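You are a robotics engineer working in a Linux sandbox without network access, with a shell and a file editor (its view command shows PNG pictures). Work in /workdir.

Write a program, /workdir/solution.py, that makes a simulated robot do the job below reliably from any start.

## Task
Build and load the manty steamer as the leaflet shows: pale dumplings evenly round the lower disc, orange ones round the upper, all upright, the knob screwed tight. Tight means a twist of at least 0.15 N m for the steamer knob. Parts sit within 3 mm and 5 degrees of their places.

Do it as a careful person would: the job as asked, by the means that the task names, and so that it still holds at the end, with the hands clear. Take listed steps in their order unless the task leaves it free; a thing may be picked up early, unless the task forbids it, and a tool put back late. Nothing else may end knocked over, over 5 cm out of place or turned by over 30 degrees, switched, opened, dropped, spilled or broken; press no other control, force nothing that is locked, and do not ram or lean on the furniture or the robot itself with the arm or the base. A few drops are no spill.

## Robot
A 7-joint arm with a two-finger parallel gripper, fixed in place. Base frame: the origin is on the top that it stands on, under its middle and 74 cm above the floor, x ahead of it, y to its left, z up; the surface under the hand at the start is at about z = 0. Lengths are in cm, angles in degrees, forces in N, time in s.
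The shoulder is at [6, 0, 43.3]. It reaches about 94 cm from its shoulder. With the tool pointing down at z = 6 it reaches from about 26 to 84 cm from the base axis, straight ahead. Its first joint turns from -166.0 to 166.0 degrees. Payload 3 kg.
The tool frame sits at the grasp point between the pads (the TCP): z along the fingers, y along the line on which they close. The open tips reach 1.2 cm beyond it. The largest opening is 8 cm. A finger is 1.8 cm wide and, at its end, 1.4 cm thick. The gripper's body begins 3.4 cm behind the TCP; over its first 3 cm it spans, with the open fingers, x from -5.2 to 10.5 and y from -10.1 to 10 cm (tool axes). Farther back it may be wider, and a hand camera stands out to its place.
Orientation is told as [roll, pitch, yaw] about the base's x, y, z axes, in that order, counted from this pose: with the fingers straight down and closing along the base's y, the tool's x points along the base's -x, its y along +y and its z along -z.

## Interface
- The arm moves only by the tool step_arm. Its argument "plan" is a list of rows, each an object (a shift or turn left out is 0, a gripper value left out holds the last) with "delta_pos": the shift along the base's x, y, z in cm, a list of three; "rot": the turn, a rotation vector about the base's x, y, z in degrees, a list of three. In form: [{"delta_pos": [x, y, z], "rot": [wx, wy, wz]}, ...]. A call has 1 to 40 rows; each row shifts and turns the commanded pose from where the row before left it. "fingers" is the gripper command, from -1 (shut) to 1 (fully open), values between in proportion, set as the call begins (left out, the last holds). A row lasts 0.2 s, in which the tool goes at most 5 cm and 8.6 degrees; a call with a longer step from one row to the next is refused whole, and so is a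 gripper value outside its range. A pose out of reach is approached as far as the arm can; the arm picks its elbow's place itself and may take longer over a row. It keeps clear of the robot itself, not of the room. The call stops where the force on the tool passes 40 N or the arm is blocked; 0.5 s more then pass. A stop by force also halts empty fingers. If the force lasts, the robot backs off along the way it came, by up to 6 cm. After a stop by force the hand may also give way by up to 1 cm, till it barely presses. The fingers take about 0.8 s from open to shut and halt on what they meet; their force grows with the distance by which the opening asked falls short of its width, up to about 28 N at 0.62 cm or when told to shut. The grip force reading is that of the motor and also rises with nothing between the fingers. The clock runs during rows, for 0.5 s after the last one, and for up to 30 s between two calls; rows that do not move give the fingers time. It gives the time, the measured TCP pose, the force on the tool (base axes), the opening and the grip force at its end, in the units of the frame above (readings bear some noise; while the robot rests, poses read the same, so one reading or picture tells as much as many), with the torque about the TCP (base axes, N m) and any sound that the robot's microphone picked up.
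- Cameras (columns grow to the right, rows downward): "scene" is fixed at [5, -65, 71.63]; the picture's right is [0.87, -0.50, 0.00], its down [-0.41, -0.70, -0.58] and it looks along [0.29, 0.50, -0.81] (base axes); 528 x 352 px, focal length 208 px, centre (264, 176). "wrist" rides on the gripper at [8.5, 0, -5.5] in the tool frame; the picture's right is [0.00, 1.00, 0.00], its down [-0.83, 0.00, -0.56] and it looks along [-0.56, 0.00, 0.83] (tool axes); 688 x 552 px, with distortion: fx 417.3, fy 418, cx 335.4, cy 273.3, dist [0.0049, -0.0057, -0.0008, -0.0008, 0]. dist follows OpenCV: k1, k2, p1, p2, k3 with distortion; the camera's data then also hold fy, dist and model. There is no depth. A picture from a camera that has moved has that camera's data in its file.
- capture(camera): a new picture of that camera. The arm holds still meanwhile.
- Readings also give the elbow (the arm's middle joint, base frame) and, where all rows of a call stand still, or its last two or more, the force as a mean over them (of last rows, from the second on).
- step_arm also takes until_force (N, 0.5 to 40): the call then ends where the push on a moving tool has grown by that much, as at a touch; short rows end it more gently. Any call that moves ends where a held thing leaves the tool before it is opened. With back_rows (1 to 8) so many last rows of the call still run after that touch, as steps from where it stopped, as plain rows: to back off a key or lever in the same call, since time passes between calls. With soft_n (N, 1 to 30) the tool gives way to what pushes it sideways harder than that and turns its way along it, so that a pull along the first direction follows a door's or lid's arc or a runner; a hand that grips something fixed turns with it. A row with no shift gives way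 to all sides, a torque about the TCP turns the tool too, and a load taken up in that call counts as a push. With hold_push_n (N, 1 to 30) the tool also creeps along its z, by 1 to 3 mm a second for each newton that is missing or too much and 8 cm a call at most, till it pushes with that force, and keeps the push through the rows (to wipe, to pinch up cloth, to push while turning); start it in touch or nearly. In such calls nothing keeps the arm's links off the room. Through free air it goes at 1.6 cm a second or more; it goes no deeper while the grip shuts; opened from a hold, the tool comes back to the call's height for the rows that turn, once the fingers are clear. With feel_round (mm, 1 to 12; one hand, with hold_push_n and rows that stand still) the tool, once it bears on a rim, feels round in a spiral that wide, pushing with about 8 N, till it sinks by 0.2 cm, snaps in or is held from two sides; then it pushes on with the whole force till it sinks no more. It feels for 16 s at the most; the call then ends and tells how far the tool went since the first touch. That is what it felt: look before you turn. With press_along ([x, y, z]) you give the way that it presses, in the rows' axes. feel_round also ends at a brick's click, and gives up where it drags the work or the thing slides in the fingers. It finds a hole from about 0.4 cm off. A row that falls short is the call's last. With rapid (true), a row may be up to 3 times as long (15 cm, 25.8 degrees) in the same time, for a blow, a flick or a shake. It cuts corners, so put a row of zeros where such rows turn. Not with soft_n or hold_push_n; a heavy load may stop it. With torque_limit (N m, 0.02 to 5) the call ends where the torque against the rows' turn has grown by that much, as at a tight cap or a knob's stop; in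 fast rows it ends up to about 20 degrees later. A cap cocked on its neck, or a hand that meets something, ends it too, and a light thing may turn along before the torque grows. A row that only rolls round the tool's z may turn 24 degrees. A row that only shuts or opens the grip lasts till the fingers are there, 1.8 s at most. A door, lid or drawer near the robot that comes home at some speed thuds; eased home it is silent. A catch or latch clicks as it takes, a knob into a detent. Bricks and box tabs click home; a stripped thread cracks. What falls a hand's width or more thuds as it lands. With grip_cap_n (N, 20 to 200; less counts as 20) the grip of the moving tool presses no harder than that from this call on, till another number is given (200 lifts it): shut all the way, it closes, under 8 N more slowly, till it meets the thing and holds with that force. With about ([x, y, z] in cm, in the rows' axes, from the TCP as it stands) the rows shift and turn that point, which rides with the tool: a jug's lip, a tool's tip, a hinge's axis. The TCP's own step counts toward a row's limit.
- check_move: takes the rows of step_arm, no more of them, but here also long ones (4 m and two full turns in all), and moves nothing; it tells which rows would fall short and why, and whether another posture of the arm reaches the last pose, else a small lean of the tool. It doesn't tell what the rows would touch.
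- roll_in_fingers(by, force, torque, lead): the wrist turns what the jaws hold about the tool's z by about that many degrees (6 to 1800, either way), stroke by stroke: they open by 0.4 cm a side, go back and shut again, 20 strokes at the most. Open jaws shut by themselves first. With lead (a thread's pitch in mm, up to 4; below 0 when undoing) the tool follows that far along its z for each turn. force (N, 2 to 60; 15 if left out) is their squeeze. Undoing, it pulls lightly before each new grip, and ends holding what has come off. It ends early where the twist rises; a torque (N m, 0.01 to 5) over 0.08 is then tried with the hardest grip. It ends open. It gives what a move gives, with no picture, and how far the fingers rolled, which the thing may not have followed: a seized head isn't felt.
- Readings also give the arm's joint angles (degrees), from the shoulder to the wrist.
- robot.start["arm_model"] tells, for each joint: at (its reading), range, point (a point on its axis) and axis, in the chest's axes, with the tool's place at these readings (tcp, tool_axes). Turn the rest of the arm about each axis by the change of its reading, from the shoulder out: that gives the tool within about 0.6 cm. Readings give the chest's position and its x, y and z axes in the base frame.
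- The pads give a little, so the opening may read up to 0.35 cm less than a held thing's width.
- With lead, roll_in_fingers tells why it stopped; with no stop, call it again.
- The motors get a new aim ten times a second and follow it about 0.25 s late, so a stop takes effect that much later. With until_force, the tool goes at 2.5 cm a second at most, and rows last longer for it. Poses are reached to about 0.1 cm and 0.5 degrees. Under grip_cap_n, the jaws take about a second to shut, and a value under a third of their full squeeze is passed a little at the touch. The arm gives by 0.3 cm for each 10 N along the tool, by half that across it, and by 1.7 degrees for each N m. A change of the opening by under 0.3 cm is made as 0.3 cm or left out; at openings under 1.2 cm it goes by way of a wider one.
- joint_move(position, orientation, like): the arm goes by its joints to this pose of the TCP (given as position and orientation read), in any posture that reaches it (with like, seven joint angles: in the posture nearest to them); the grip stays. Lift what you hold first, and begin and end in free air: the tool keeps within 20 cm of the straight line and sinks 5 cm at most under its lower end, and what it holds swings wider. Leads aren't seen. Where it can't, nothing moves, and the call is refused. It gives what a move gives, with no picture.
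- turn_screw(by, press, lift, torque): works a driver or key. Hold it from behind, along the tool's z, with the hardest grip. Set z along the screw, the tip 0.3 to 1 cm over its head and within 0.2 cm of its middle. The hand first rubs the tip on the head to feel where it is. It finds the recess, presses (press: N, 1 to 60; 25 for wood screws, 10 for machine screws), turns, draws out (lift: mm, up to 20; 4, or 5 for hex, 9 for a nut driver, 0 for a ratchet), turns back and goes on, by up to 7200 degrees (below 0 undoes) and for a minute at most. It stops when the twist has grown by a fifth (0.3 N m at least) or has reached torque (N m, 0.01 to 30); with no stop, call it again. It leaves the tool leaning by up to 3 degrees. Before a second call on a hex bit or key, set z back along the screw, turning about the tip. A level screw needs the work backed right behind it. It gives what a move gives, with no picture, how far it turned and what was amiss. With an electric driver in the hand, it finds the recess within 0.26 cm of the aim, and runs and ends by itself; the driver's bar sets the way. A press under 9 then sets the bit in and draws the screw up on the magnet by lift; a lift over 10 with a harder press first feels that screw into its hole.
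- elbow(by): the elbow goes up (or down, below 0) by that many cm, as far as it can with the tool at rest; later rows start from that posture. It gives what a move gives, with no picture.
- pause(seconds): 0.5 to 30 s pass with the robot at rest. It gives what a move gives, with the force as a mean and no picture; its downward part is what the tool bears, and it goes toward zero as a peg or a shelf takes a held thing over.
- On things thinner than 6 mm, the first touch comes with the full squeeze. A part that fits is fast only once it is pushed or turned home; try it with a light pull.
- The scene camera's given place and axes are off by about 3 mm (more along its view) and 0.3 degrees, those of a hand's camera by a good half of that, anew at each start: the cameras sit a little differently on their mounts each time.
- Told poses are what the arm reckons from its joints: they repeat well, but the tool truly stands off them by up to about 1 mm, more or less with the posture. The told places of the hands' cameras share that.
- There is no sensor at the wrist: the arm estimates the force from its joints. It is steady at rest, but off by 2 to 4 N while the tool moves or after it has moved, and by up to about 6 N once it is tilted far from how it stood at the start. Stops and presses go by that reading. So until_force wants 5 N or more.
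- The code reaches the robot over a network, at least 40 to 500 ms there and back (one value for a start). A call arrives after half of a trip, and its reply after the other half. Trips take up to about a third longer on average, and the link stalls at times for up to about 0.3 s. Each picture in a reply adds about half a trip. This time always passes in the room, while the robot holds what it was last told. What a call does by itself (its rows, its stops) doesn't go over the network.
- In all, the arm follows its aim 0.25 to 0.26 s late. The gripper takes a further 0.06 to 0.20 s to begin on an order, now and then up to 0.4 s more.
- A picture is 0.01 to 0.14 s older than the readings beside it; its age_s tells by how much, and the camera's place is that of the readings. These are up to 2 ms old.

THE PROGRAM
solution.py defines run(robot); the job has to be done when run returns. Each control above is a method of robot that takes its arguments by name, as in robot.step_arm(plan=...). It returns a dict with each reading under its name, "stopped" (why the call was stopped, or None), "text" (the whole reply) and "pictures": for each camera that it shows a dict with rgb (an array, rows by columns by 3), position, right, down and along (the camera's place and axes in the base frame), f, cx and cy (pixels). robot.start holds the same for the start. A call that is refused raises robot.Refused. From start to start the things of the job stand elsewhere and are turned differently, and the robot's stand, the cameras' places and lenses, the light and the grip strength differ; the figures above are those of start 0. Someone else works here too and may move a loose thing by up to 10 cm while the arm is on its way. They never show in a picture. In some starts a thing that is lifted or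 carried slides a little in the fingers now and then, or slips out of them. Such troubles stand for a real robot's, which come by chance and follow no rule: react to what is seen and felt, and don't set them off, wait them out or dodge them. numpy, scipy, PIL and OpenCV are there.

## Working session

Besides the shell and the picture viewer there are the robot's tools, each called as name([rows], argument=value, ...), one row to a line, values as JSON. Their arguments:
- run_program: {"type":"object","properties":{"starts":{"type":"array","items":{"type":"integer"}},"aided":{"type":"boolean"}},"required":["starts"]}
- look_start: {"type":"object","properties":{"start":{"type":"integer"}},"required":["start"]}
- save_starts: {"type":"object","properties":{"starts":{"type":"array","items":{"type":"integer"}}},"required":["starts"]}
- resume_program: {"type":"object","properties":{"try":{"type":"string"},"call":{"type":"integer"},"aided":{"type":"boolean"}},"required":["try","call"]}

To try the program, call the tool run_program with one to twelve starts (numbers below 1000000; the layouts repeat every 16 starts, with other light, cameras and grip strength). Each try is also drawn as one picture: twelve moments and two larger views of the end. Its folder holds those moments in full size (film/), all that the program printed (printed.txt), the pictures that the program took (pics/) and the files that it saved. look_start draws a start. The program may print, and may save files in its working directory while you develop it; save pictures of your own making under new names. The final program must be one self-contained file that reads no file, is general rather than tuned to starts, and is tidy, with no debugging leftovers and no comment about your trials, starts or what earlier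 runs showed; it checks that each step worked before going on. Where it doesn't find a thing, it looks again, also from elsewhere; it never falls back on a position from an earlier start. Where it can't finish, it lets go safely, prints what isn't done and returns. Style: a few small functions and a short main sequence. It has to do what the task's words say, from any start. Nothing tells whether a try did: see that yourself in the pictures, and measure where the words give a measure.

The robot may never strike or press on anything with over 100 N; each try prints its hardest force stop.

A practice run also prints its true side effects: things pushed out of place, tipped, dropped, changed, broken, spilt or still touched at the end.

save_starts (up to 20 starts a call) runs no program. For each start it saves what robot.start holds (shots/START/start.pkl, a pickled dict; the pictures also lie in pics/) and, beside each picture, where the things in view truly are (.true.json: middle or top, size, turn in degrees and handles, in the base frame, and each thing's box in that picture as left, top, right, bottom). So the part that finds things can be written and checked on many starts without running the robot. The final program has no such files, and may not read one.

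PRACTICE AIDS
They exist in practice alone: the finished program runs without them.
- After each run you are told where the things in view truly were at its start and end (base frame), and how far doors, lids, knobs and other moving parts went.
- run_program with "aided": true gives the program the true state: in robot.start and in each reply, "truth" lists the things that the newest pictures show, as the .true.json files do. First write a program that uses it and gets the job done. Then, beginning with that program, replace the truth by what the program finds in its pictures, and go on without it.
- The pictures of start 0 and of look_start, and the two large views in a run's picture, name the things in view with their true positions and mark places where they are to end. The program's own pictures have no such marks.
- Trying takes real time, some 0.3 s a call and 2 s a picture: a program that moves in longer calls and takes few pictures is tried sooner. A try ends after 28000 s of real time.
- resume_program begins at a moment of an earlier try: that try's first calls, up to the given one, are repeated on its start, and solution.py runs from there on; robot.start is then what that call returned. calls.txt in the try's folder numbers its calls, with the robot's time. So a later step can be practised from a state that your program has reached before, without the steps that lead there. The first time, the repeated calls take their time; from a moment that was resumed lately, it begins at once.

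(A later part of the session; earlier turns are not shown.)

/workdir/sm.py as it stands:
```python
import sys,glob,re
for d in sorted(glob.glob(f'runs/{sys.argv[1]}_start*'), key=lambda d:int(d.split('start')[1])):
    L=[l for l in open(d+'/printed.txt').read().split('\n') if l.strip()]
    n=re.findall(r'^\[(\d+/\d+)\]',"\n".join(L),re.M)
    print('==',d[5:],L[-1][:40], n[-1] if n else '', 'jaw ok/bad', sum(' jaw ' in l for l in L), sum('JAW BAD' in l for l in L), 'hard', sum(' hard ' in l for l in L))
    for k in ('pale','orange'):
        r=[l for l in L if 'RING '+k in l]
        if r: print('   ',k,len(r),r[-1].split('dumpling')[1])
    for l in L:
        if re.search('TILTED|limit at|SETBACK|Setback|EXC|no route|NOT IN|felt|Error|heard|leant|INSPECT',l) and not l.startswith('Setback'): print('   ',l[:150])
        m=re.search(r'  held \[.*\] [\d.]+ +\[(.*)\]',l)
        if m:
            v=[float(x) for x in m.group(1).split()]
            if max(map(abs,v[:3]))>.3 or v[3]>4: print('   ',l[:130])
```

run_program(starts=[430,883,996,657,770,7,10,1109,1222,1336], aided=true)

```text
start 430: the program ran to its end; ended at 1633 s after 1018 calls; force stops 0; side effects: none; picture: runs/067_start430/film.png
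truly, at the start (base frame, cm): steamer stand middle [51.0, 25.1, 7.4], turned -18.0 degrees; steamer disc middle [21.5, 33.5, 2.8], turned -18.0 degrees; meat dumpling middle [16.6, 8.2, 3.1], turned -5.0 degrees; meat dumpling middle [25.1, 7.3, 3.1], turned 45.0 degrees; meat dumpling middle [33.8, 6.9, 3.1], turned 95.0 degrees; meat dumpling middle [21.4, 14.9, 3.1], turned 145.0 degrees; meat dumpling middle [30.1, 14.1, 3.1], turned -165.0 degrees; steamer disc middle [80.2, 34.6, 2.8], turned -5.0 degrees; pumpkin dumpling middle [72.3, 6.8, 2.8], turned 12.0 degrees; pumpkin dumpling middle [80.8, 8.3, 2.8], turned 62.0 degrees; pumpkin dumpling middle [89.2, 10.3, 2.8], turned 112.0 degrees; pumpkin dumpling middle [75.1, 14.6, 2.8], turned 162.0 degrees; pumpkin dumpling middle [83.6, 16.2, 2.8], turned -148.0 degrees; steamer knob middle [60.9, 8.6, 1.9], turned -15.0 degrees; meat dumpling board middle [25.4, 10.9, 0.6], turned -5.0 degrees
truly, at the end (base frame, cm): steamer disc middle [50.8, 25.1, 5.0], turned -68.0 degrees; meat dumpling middle [44.8, 26.4, 4.4], turned -42.0 degrees; steamer disc middle [50.8, 25.1, 10.6], turned 43.0 degrees; pumpkin dumpling middle [56.3, 27.7, 9.7], turned 0.0 degrees; pumpkin dumpling middle [50.1, 31.3, 9.7], turned 111.0 degrees; pumpkin dumpling middle [44.7, 26.3, 9.7], turned 93.0 degrees; pumpkin dumpling middle [55.0, 20.6, 9.7], turned 143.0 degrees; pumpkin dumpling middle [47.8, 19.8, 9.7], turned -73.0 degrees; steamer knob middle [50.8, 25.1, 15.2], turned -30.0 degrees; steamer leaflet middle [52.6, 58.3, 13.3], turned 2.0 degrees; meat dumpling board middle [25.4, 10.9, 0.6], turned -5.0 degrees; pumpkin dumpling board middle [80.0, 11.8, 0.6], turned 12.0 degrees

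start 883: the program ran to its end; ended at 2130 s after 1350 calls; force stops 0; side effects: none; picture: runs/067_start883/film.png
truly, at the start (base frame, cm): steamer stand middle [53.9, 24.1, 7.4], turned -28.0 degrees; steamer disc middle [22.9, 33.1, 2.8], turned -2.0 degrees; meat dumpling middle [18.6, 9.1, 3.1], turned -9.0 degrees; meat dumpling middle [27.0, 7.6, 3.1], turned 41.0 degrees; meat dumpling middle [35.7, 6.6, 3.1], turned 91.0 degrees; meat dumpling middle [23.9, 15.5, 3.1], turned 141.0 degrees; meat dumpling middle [32.5, 14.1, 3.1], turned -169.0 degrees; steamer disc middle [81.9, 35.5, 2.8], turned 14.0 degrees; pumpkin dumpling middle [71.1, 9.3, 2.8], turned -16.0 degrees; pumpkin dumpling middle [79.3, 6.8, 2.8], turned 34.0 degrees; pumpkin dumpling middle [87.7, 4.7, 2.8], turned 84.0 degrees; pumpkin dumpling middle [77.1, 15.0, 2.8], turned 134.0 degrees; pumpkin dumpling middle [85.5, 12.5, 2.8], turned -176.0 degrees; steamer knob middle [58.1, 8.3, 1.9], turned -9.0 degrees; meat dumpling board middle [27.6, 11.2, 0.6], turned -9.0 degrees; pumpkin dumpling board middle [80.3, 10.3, 0.6], turned -16.0 degrees
truly, at the end (base frame, cm): steamer disc middle [54.0, 24.1, 5.0], turned -49.0 degrees; steamer disc middle [54.0, 24.1, 10.6], turned 78.0 degrees; pumpkin dumpling middle [59.6, 26.6, 9.7], turned -3.0 degrees; pumpkin dumpling middle [53.4, 30.1, 9.7], turned -143.0 degrees; pumpkin dumpling middle [48.0, 25.3, 9.7], turned 63.0 degrees; pumpkin dumpling middle [58.0, 19.6, 9.7], turned 139.0 degrees; pumpkin dumpling middle [51.0, 18.7, 9.7], turned -89.0 degrees; steamer knob middle [54.0, 24.1, 15.2], turned -31.0 degrees; steamer leaflet middle [44.7, 56.9, 13.3], turned 6.0 degrees; meat dumpling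 board middle [27.6, 11.2, 0.6], turned -9.0 degrees; pumpkin dumpling board middle [80.3, 10.3, 0.6], turned -16.0 degrees

start 996: the program ran to its end; ended at 1546 s after 945 calls; force stops 0; side effects: none; picture: runs/067_start996/film.png
truly, at the start (base frame, cm): steamer stand middle [48.1, 21.7, 7.4], turned -2.0 degrees; steamer disc middle [26.6, 35.2, 2.8], turned 7.0 degrees; meat dumpling middle [23.0, -0.2, 3.1], turned -5.0 degrees; meat dumpling middle [31.5, -1.1, 3.1], turned 45.0 degrees; meat dumpling middle [40.2, -1.5, 3.1], turned 95.0 degrees; meat dumpling middle [27.8, 6.6, 3.1], turned 145.0 degrees; meat dumpling middle [36.5, 5.7, 3.1], turned -165.0 degrees; steamer disc middle [78.9, 36.9, 2.8], turned -4.0 degrees; pumpkin dumpling middle [68.8, 9.6, 2.8], turned -16.0 degrees; pumpkin dumpling middle [77.0, 7.0, 2.8], turned 34.0 degrees; pumpkin dumpling middle [85.4, 4.8, 2.8], turned 84.0 degrees; pumpkin dumpling middle [74.9, 15.2, 2.8], turned 134.0 degrees; pumpkin dumpling middle [83.3, 12.7, 2.8], turned -176.0 degrees; steamer knob middle [54.0, 6.1, 1.9], turned -30.0 degrees; meat dumpling board middle [31.8, 2.5, 0.6], turned -5.0 degrees; pumpkin dumpling board middle [78.0, 10.4, 0.6], turned -16.0 degrees
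truly, at the end (base frame, cm): steamer disc middle [48.2, 21.6, 5.0], turned -30.0 degrees; steamer disc middle [48.2, 21.6, 10.6], turned 49.0 degrees; pumpkin dumpling middle [53.6, 24.4, 9.7], turned -2.0 degrees; pumpkin dumpling middle [47.2, 27.8, 9.7], turned 116.0 degrees; pumpkin dumpling middle [42.1, 22.6, 9.7], turned 113.0 degrees; pumpkin dumpling middle [52.6, 17.2, 9.7], turned 125.0 degrees; pumpkin dumpling middle [45.4, 16.2, 9.7], turned 175.0 degrees; steamer knob middle [48.2, 21.6, 15.2], turned -40.0 degrees; meat dumpling board middle [31.8, 2.5, 0.6], turned -5.0 degrees; steamer leaflet middle [52.8, 59.1, 13.3], turned 0.0 degrees; pumpkin dumpling board middle [78.0, 10.4, 0.6], turned -16.0 degrees

start 657: the program ran to its end; ended at 2092 s after 1183 calls; force stops 0; side effects: none; picture: runs/067_start657/film.png
truly, at the start (base frame, cm): steamer stand middle [55.0, -16.1, 7.4], turned -41.0 degrees; steamer disc middle [39.9, 3.8, 2.8], turned -38.0 degrees; meat dumpling middle [17.4, -14.9, 3.1], turned -38.0 degrees; meat dumpling middle [24.1, -20.3, 3.1], turned 12.0 degrees; meat dumpling middle [31.2, -25.4, 3.1], turned 62.0 degrees; meat dumpling middle [25.2, -11.9, 3.1], turned 112.0 degrees; meat dumpling middle [32.0, -17.4, 3.1], turned 162.0 degrees; steamer disc middle [80.9, -32.0, 2.8], turned -44.0 degrees; pumpkin dumpling middle [57.4, -41.3, 2.8], turned -72.0 degrees; pumpkin dumpling middle [59.9, -49.6, 2.8], turned -22.0 degrees; pumpkin dumpling middle [62.9, -57.7, 2.8], turned 28.0 degrees; pumpkin dumpling middle [65.5, -43.2, 2.8], turned 78.0 degrees; pumpkin dumpling middle [68.1, -51.5, 2.8], turned 128.0 degrees; steamer knob middle [48.7, -31.7, 1.9], turned -42.0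 degrees; meat dumpling board middle [26.3, -17.5, 0.6], turned -38.0 degrees; pumpkin dumpling board middle [63.3, -48.5, 0.6], turned -72.0 degrees
truly, at the end (base frame, cm): steamer disc middle [55.1, -16.1, 5.0], turned -75.0 degrees; meat dumpling middle [55.1, -22.3, 4.4], turned -10.0 degrees; meat dumpling middle [49.2, -18.0, 4.4], turned -13.0 degrees; steamer disc middle [55.2, -16.1, 10.6], turned 7.0 degrees; pumpkin dumpling middle [61.0, -18.1, 9.7], turned -49.0 degrees; pumpkin dumpling middle [58.8, -11.1, 9.7], turned 1.0 degrees; pumpkin dumpling middle [49.4, -18.1, 9.7], turned 51.0 degrees; pumpkin dumpling middle [55.1, -22.3, 9.7], turned 86.0 degrees; pumpkin dumpling middle [51.6, -11.2, 9.7], turned 136.0 degrees; steamer knob middle [55.1, -16.1, 15.2], turned -83.0 degrees; steamer leaflet middle [72.9, 7.9, 13.3], turned -49.0 degrees; meat dumpling board middle [26.3, -17.5, 0.6], turned -38.0 degrees

start 770: the program ran to its end; ended at 2019 s after 1127 calls; force stops 0; side effects: none; picture: runs/067_start770/film.png
truly, at the start (base frame, cm): steamer stand middle [52.9, 26.9, 7.4], turned 31.0 degrees; steamer disc middle [24.0, 28.4, 2.8], turned 19.0 degrees; meat dumpling middle [18.1, -0.1, 3.1], turned -2.0 degrees; meat dumpling middle [26.7, -0.6, 3.1], turned 48.0 degrees; meat dumpling middle [35.4, -0.7, 3.1], turned 98.0 degrees; meat dumpling middle [22.7, 6.8, 3.1], turned 148.0 degrees; meat dumpling middle [31.4, 6.4, 3.1], turned -162.0 degrees; steamer disc middle [77.0, 37.2, 2.8], turned 2.0 degrees; pumpkin dumpling middle [73.8, 3.0, 2.8], turned 21.0 degrees; pumpkin dumpling middle [81.9, 5.9, 2.8], turned 71.0 degrees; pumpkin dumpling middle [89.9, 9.2, 2.8], turned 121.0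 degrees; pumpkin dumpling middle [75.3, 11.2, 2.8], turned 171.0 degrees; pumpkin dumpling middle [83.5, 14.2, 2.8], turned -139.0 degrees; steamer knob middle [48.5, 7.3, 1.9], turned -30.0 degrees; pumpkin dumpling board middle [80.6, 9.2, 0.6], turned 21.0 degrees; meat dumpling board middle [26.9, 3.0, 0.6], turned -2.0 degrees
truly, at the end (base frame, cm): steamer disc middle [52.9, 27.1, 5.0], turned -26.0 degrees; meat dumpling middle [47.0, 28.5, 4.4], turned -42.0 degrees; steamer disc middle [52.9, 27.1, 10.6], turned 32.0 degrees; pumpkin dumpling middle [58.6, 29.5, 9.7], turned -1.0 degrees; pumpkin dumpling middle [52.4, 33.3, 9.7], turned 111.0 degrees; pumpkin dumpling middle [47.0, 28.6, 9.7], turned 92.0 degrees; pumpkin dumpling middle [56.9, 22.5, 9.7], turned 118.0 degrees; pumpkin dumpling middle [49.7, 21.9, 9.7], turned -103.0 degrees; steamer knob middle [52.9, 27.0, 15.2], turned -49.0 degrees; steamer leaflet middle [52.0, 59.2, 13.3], turned 0.0 degrees

start 7: the program ran to its end; ended at 1638 s after 1034 calls; force stops 0; side effects: none; picture: runs/067_start7/film.png
truly, at the start (base frame, cm): steamer stand middle [41.2, -3.6, 7.4], turned -140.0 degrees; steamer disc middle [68.3, 2.5, 2.8], turned -134.0 degrees; meat dumpling middle [56.9, 27.6, 3.1], turned -148.0 degrees; meat dumpling middle [49.5, 23.2, 3.1], turned -98.0 degrees; meat dumpling middle [42.3, 18.4, 3.1], turned -48.0 degrees; meat dumpling middle [57.0, 19.3, 3.1], turned 2.0 degrees; meat dumpling middle [49.6, 14.8, 3.1], turned 52.0 degrees; steamer disc middle [34.2, -27.9, 2.8], turned -135.0 degrees; pumpkin dumpling middle [14.5, -14.8, 2.8], turned -133.0 degrees; pumpkin dumpling middle [8.6, -21.0, 2.8], turned -83.0 degrees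; pumpkin dumpling middle [2.9, -27.6, 2.8], turned -33.0 degrees; pumpkin dumpling middle [16.9, -22.7, 2.8], turned 17.0 degrees; pumpkin dumpling middle [10.9, -29.1, 2.8], turned 67.0 degrees; steamer knob middle [27.5, 9.1, 1.9], turned -148.0 degrees; steamer leaflet middle [65.2, -32.2, 13.3], turned -134.0 degrees; meat dumpling board middle [51.4, 20.2, 0.6], turned -148.0 degrees
truly, at the end (base frame, cm): steamer disc middle [41.1, -3.6, 5.0], turned -158.0 degrees; meat dumpling middle [35.8, -6.5, 4.4], turned -106.0 degrees; meat dumpling middle [42.1, -9.7, 4.4], turned -18.0 degrees; steamer disc middle [41.1, -3.5, 10.6], turned -107.0 degrees; pumpkin dumpling middle [47.2, -4.5, 9.7], turned -90.0 degrees; pumpkin dumpling middle [42.1, -9.5, 9.7], turned -62.0 degrees; pumpkin dumpling middle [35.7, -6.4, 9.7], turned -102.0 degrees; pumpkin dumpling middle [43.9, 2.0, 9.7], turned 141.0 degrees; pumpkin dumpling middle [36.6, 0.7, 9.7], turned -115.0 degrees; steamer knob middle [41.1, -3.5, 15.2], turned -170.0 degrees; meat dumpling board middle [51.4, 20.2, 0.6], turned -148.0 degrees; steamer leaflet middle [65.2, -32.2, 13.3], turned -134.0 degrees

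start 10: the program ran to its end; ended at 1896 s after 966 calls; force stops 0; side effects: none; picture: runs/067_start10/film.png
truly, at the start (base frame, cm): steamer stand middle [36.2, 11.6, 7.4], turned -117.0 degrees; steamer disc middle [41.5, 39.9, 2.8], turned -82.0 degrees; meat dumpling middle [14.2, 50.2, 3.1], turned -88.0 degrees; meat dumpling middle [14.3, 41.6, 3.1], turned -38.0 degrees; meat dumpling middle [15.0, 33.0, 3.1], turned 12.0 degrees; meat dumpling middle [21.4, 46.2, 3.1], turned 62.0 degrees; meat dumpling middle [21.7, 37.5, 3.1], turned 112.0 degrees; steamer disc middle [46.5, -13.7, 2.8], turned -86.0 degrees; pumpkin dumpling middle [21.0, -8.7, 2.8], turned -102.0 degrees; pumpkin dumpling middle [19.0, -17.1, 2.8], turned -52.0 degrees; pumpkin dumpling middle [17.5, -25.6, 2.8], turned -2.0 degrees; pumpkin dumpling middle [27.1, -14.4, 2.8], turned 48.0 degrees; pumpkin dumpling middle [25.2, -22.9, 2.8], turned 98.0 degrees; steamer knob middle [17.7, 9.5, 1.9], turned -119.0 degrees; steamer leaflet middle [69.2, 13.0, 13.3], turned -90.0 degrees
truly, at the end (base frame, cm): steamer disc middle [36.2, 11.6, 5.0], turned -125.0 degrees; steamer disc middle [36.2, 11.6, 10.6], turned -62.0 degrees; pumpkin dumpling middle [42.2, 13.3, 9.7], turned -115.0 degrees; pumpkin dumpling middle [39.6, 6.5, 9.7], turned -28.0 degrees; pumpkin dumpling middle [32.4, 6.7, 9.7], turned -83.0 degrees; pumpkin dumpling middle [36.4, 17.8, 9.7], turned 125.0 degrees; pumpkin dumpling middle [30.3, 13.7, 9.7], turned 108.0 degrees; steamer knob middle [36.2, 11.6, 15.2], turned -46.0 degrees; steamer leaflet middle [69.2, 13.0, 13.3], turned -90.0 degrees

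start 1109: the program ran to its end; ended at 1742 s after 1066 calls; force stops 0; side effects: none; picture: runs/067_start1109/film.png
truly, at the start (base frame, cm): steamer stand middle [55.7, -17.4, 7.4], turned -31.0 degrees; steamer disc middle [41.1, 9.3, 2.8], turned -55.0 degrees; meat dumpling middle [19.3, -6.8, 3.1], turned -45.0 degrees; meat dumpling middle [25.3, -13.0, 3.1], turned 5.0 degrees; meat dumpling middle [31.7, -18.9, 3.1], turned 55.0 degrees; meat dumpling middle [27.4, -4.8, 3.1], turned 105.0 degrees; meat dumpling middle [33.5, -10.9, 3.1], turned 155.0 degrees; steamer disc middle [80.7, -29.1, 2.8], turned -52.0 degrees; pumpkin dumpling middle [56.9, -44.3, 2.8], turned -56.0 degrees; pumpkin dumpling middle [61.6, -51.5, 2.8], turned -6.0 degrees; pumpkin dumpling middle [66.7, -58.5, 2.8], turned 44.0 degrees; pumpkin dumpling middle [65.2, -43.8, 2.8], turned 94.0 degrees; pumpkin dumpling middle [70.0, -51.1, 2.8], turned 144.0 degrees; steamer knob middle [41.8, -29.1, 1.9], turned -73.0 degrees; meat dumpling board middle [27.8, -10.4, 0.6], turned -45.0 degrees
truly, at the end (base frame, cm): steamer disc middle [55.4, -17.3, 5.0], turned -107.0 degrees; meat dumpling middle [54.6, -23.4, 4.4], turned 39.0 degrees; meat dumpling middle [49.4, -18.3, 4.4], turned 36.0 degrees; steamer disc middle [55.4, -17.2, 10.6], turned -22.0 degrees; pumpkin dumpling middle [61.1, -19.9, 9.7], turned -64.0 degrees; pumpkin dumpling middle [59.6, -12.7, 9.7], turned 159.0 degrees; pumpkin dumpling middle [52.5, -11.8, 9.7], turned 38.0 degrees; pumpkin dumpling middle [54.5, -23.3, 9.7], turned 88.0 degrees; pumpkin dumpling middle [49.4, -18.3, 9.7], turned -148.0 degrees; steamer knob middle [55.5, -17.3, 15.2], turned -101.0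 degrees; steamer leaflet middle [78.6, 5.1, 13.3], turned -45.0 degrees; meat dumpling board middle [27.8, -10.4, 0.6], turned -45.0 degrees

start 1222: the program ran to its end; ended at 1724 s after 998 calls; force stops 0; side effects: none; picture: runs/067_start1222/film.png
truly, at the start (base frame, cm): steamer stand middle [56.6, -18.9, 7.4], turned -59.0 degrees; steamer disc middle [38.9, 0.0, 2.8], turned -74.0 degrees; meat dumpling middle [20.2, -18.1, 3.1], turned -49.0 degrees; meat dumpling middle [25.6, -24.8, 3.1], turned 1.0 degrees; meat dumpling middle [31.5, -31.2, 3.1], turned 51.0 degrees; meat dumpling middle [28.4, -16.8, 3.1], turned 101.0 degrees; meat dumpling middle [34.0, -23.4, 3.1], turned 151.0 degrees; steamer disc middle [81.2, -32.5, 2.8], turned -49.0 degrees; pumpkin dumpling middle [57.2, -42.8, 2.8], turned -59.0 degrees; pumpkin dumpling middle [61.5, -50.2, 2.8], turned -9.0 degrees; pumpkin dumpling middle [66.3, -57.5, 2.8], turned 41.0 degrees; pumpkin dumpling middle [65.5, -42.8, 2.8], turned 91.0 degrees; pumpkin dumpling middle [69.9, -50.2, 2.8], turned 141.0 degrees; steamer knob middle [47.9, -36.2, 1.9], turned -64.0 degrees; meat dumpling board middle [28.4, -22.4, 0.6], turned -49.0 degrees
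truly, at the end (base frame, cm): steamer disc middle [56.6, -18.7, 5.0], turned -114.0 degrees; meat dumpling middle [54.3, -13.1, 4.4], turned 176.0 degrees; steamer disc middle [56.5, -18.7, 10.6], turned -14.0 degrees; pumpkin dumpling middle [61.8, -22.1, 9.7], turned -72.0 degrees; pumpkin dumpling middle [61.4, -14.8, 9.7], turned 39.0 degrees; pumpkin dumpling middle [54.2, -13.1, 9.7], turned 30.0 degrees; pumpkin dumpling middle [55.0, -24.7, 9.7], turned 73.0 degrees; pumpkin dumpling middle [50.4, -19.1, 9.7], turned -155.0 degrees; steamer knob middle [56.5, -18.8, 15.2], turned -90.0 degrees; steamer leaflet middle [76.7, 2.8, 13.3], turned -45.0 degrees; meat dumpling board middle [28.4, -22.4, 0.6], turned -49.0 degrees; pumpkin dumpling board middle [64.6, -48.4, 0.6], turned -59.0 degrees

start 1336: the program ran to its end; ended at 1925 s after 1090 calls; force stops 0; side effects: none; picture: runs/067_start1336/film.png
truly, at the start (base frame, cm): steamer stand middle [52.6, -17.3, 7.4], turned -34.0 degrees; steamer disc middle [38.9, 4.7, 2.8], turned -65.0 degrees; meat dumpling middle [17.9, -16.3, 3.1], turned -46.0 degrees; meat dumpling middle [23.7, -22.6, 3.1], turned 4.0 degrees; meat dumpling middle [29.9, -28.7, 3.1], turned 54.0 degrees; meat dumpling middle [26.0, -14.5, 3.1], turned 104.0 degrees; meat dumpling middle [31.9, -20.8, 3.1], turned 154.0 degrees; steamer disc middle [81.6, -35.6, 2.8], turned -78.0 degrees; pumpkin dumpling middle [53.2, -44.7, 2.8], turned -53.0 degrees; pumpkin dumpling middle [58.2, -51.8, 2.8], turned -3.0 degrees; pumpkin dumpling middle [63.6, -58.6, 2.8], turned 47.0 degrees; pumpkin dumpling middle [61.5, -43.9, 2.8], turned 97.0 degrees; pumpkin dumpling middle [66.6, -51.0,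 2.8], turned 147.0 degrees; steamer knob middle [39.3, -33.5, 1.9], turned -75.0 degrees; meat dumpling board middle [26.3, -20.1, 0.6], turned -46.0 degrees; pumpkin dumpling board middle [61.1, -49.6, 0.6], turned -53.0 degrees
truly, at the end (base frame, cm): steamer disc middle [52.6, -17.2, 5.0], turned -112.0 degrees; meat dumpling middle [50.1, -11.6, 4.4], turned -178.0 degrees; steamer disc middle [52.6, -17.2, 10.6], turned -113.0 degrees; pumpkin dumpling middle [58.1, -20.4, 9.7], turned -71.0 degrees; pumpkin dumpling middle [57.2, -13.1, 9.7], turned 55.0 degrees; pumpkin dumpling middle [50.1, -11.5, 9.7], turned 37.0 degrees; pumpkin dumpling middle [51.3, -23.2, 9.7], turned 72.0 degrees; pumpkin dumpling middle [46.5, -17.9, 9.7], turned -156.0 degrees; steamer knob middle [52.6, -17.2, 15.2], turned 121.0 degrees; steamer leaflet middle [78.2, 4.5, 13.3], turned -47.0 degrees; meat dumpling board middle [26.3, -20.1, 0.6], turned -46.0 degrees
```

```bash
cd /workdir && python sm.py 067
```

```text
== 067_start7 The steamer is built and loaded, and its 1030/78 jaw ok/bad 11 6 hard 2
    pale 6  [0.1  0.02 0.02 0.06 0.11] [0.16, 0.06, 0.04, 0.07, 0.13]
    orange 7  [0.07 0.14 0.1  0.15 0.11] [0.03, 0.08, 0.19, 0.2, 0.07]
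    [846/71] no route [('knob', array([27.54,  9.16,  0.  ]))]
== 067_start10 The steamer is built and loaded, and its 962/88 jaw ok/bad 11 0 hard 2
    pale 6  [0.02 0.05 0.13 0.06 0.04] [0.02, 0.04, 0.22, 0.01, 0.04]
    orange 8  [0.02 0.07 0.02 0.03 0.01] [0.11, 0.04, 0.11, 0.07, 0.13]
    [434/48] SETBACK the orange dumpling is not where it was
    [477/64] INSPECT orange dumpling [ 23.61 -25.4    1.2 ] 0.0 0.0 [ 23.6 -25.4   1.2   0.   98. ]
    [696/77] no route [('orange dumpling', array([21.25, -8.12,  1.2 ]))]
== 067_start430 The steamer is built and loaded, and its 1014/75 jaw ok/bad 11 5 hard 2
    pale 6  [0.05 0.13 0.09 0.09 0.04] [0.14, 0.17, 0.13, 0.12, 0.07]
    orange 7  [0.02 0.12 0.01 0.15 0.14] [0.04, 0.12, 0.06, 0.16, 0.03]
    [169/28] NOT IN REACH pale dumpling [30.05 14.32  1.2 ] [44.73 25.89  2.55] t-10 h-52>-8 l8 0.0
== 067_start657 The steamer is built and loaded, and its 1179/83 jaw ok/bad 13 8 hard 2
    pale 7  [0.1  0.05 0.07 0.04 0.13] [0.08, 0.02, 0.04, 0.11, 0.1]
    orange 8  [0.06 0.14 0.1  0.06 0.15] [0.04, 0.11, 0.12, 0.05, 0.24]
    [273/34] NOT IN REACH pale dumpling [ 17.2  -14.74   1.2 ] [ 60.85 -18.1    2.55] t-20 h150>158 l8 0.0
    [352/38] no route [('pale dumpling', array([ 25.05, -11.67,   1.2 ]))]
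    [815/67]      held [] 0  [  0.19  -0.09  -0.59   0.   142.  ]
    [944/73]      held [] 0  [ 0.38  0.01 -0.12  0.   51.  ]
== 067_start770 The steamer is built and loaded, and its 1123/93 jaw ok/bad 13 5 hard 2
    pale 8  [0.1  0.11 0.16 0.11 0.03] [0.12, 0.17, 0.14, 0.07, 0.07]
    orange 7  [0.17 0.11 0.11 0.16 0.13] [0.05, 0.09, 0.07, 0.17, 0.03]
    [138/26] SETBACK the arm fell short
    [183/40] INSPECT pale dumpling [35.78 -0.75  1.2 ] 0.0 0.0 [35.8 -0.7  1.2  0.  97. ]
    [438/55] no route [('pale dumpling', array([18.06, -0.05,  1.2 ]))]
== 067_start883 The steamer is built and loaded, and its 1346/125 jaw ok/bad 13 11 hard 2
    pale 9  [0.08 0.07 0.04 0.02 0.13] [0.15, 0.12, 0.04, 0.04, 0.07]
    orange 7  [0.08 0.13 0.16 0.04 0.04] [0.1, 0.12, 0.04, 0.27, 0.1]
    [85/24] SETBACK the disc won't line up with the rod
    [277/51] SETBACK the pale dumpling is not where it was
    [320/67] INSPECT pale dumpling [34.96  8.56  1.2 ] 0.0 0.0 [  34.9    8.6    1.2    0.  -172. ]
== 067_start996 The steamer is built and loaded, and its 941/86 jaw ok/bad 11 0 hard 2
    pale 7  [0.05 0.05 0.03 0.06 0.06] [0.08, 0.07, 0.07, 0.09, 0.03]
    orange 7  [0.05 0.11 0.05 0.1  0.09] [0.03, 0.13, 0.08, 0.13, 0.06]
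    [198/30] SETBACK the pale dumpling is not where it was
    [233/44] INSPECT pale dumpling [31.59  1.95  1.2 ] 0.0 0.0 [31.6  1.9  1.2  0.  43. ]
== 067_start1109 The steamer is built and loaded, and its 1062/94 jaw ok/bad 11 4 hard 2
    pale 6  [0.04 0.07 0.03 0.02 0.03] [0.02, 0.14, 0.13, 0.07, 0.05]
    orange 8  [0.06 0.02 0.1  0.07 0.07] [0.1, 0.06, 0.1, 0.17, 0.16]
    [853/71] SETBACK the knob is not where it was
    [896/87] INSPECT knob [ 44.2  -34.16   0.  ] 0.0 0.0 [ 44.2 -34.2   0.    0.  -80. ]
== 067_start1222 The steamer is built and loaded, and its 994/90 jaw ok/bad 12 0 hard 2
    pale 7  [0.1  0.08 0.05 0.12 0.11] [0.07, 0.06, 0.08, 0.13, 0.1]
    orange 8  [0.05 0.07 0.17 0.13 0.12] [0.04, 0.06, 0.04, 0.08, 0.17]
    [377/41] SETBACK stopped in row 5: the held thing left the tool; the commanded pose is now the measured one
== 067_start1336 The steamer is built and loaded, and its 1086/111 jaw ok/bad 11 0 hard 2
    pale 7  [0.13 0.06 0.07 0.12 0.08] [0.16, 0.07, 0.13, 0.19, 0.11]
    orange 8  [0.12 0.11 0.12 0.06 0.13] [0.07, 0.07, 0.08, 0.05, 0.1]
    [374/40]       > step_arm stopped in row 8: the held thing left the tool; the commanded pose is now the measured one ['heard: thud'] [79.95, -36.05, 2
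    [375/40] SETBACK stopped in row 8: the held thing left the tool; the commanded pose is now the measured one
    [793/81]       > step_arm stopped in row 7: the held thing left the tool; the commanded pose is now the measured one ['heard: thud'] [39.4, -33.42, 17
    [794/81] SETBACK stopped in row 7: the held thing left the tool; the commanded pose is now the measured one
    [804/82] TILTED steamer knob [44.4, -44.8, 1.9] 180
    [840/97] INSPECT knob [ 44.37 -44.78   0.  ] 180 0.0 [  44.4  -44.8    0.   180.  -117. ]
    [872/99] TILTED steamer knob [41.0, 6.2, 1.7] 71
    [876/100] INSPECT knob [40.95  6.53  0.  ] 71 90 [ 41.    6.2  -1.2  71.  180. ]
    [879/100] NOT IN REACH knob [40.95  6.53  0.  ] [ 46. -38.   0.] t-28>44 h-83>-120 l14 0.0
    [881/100] NOT IN REACH knob [40.95  6.53  0.  ] [ 46. -38.   0.] t-28>44 h-83>-105 l14 0.0
    [883/100] NOT IN REACH knob [40.95  6.53  0.  ] [ 46. -38.   0.] t-28>44 h-90>-135 l14 0.0
    [923/104] INSPECT knob [ 46.84 -37.33   0.  ] 0.0 0.0 [ 46.8 -37.3   0.    0.  143. ]
```

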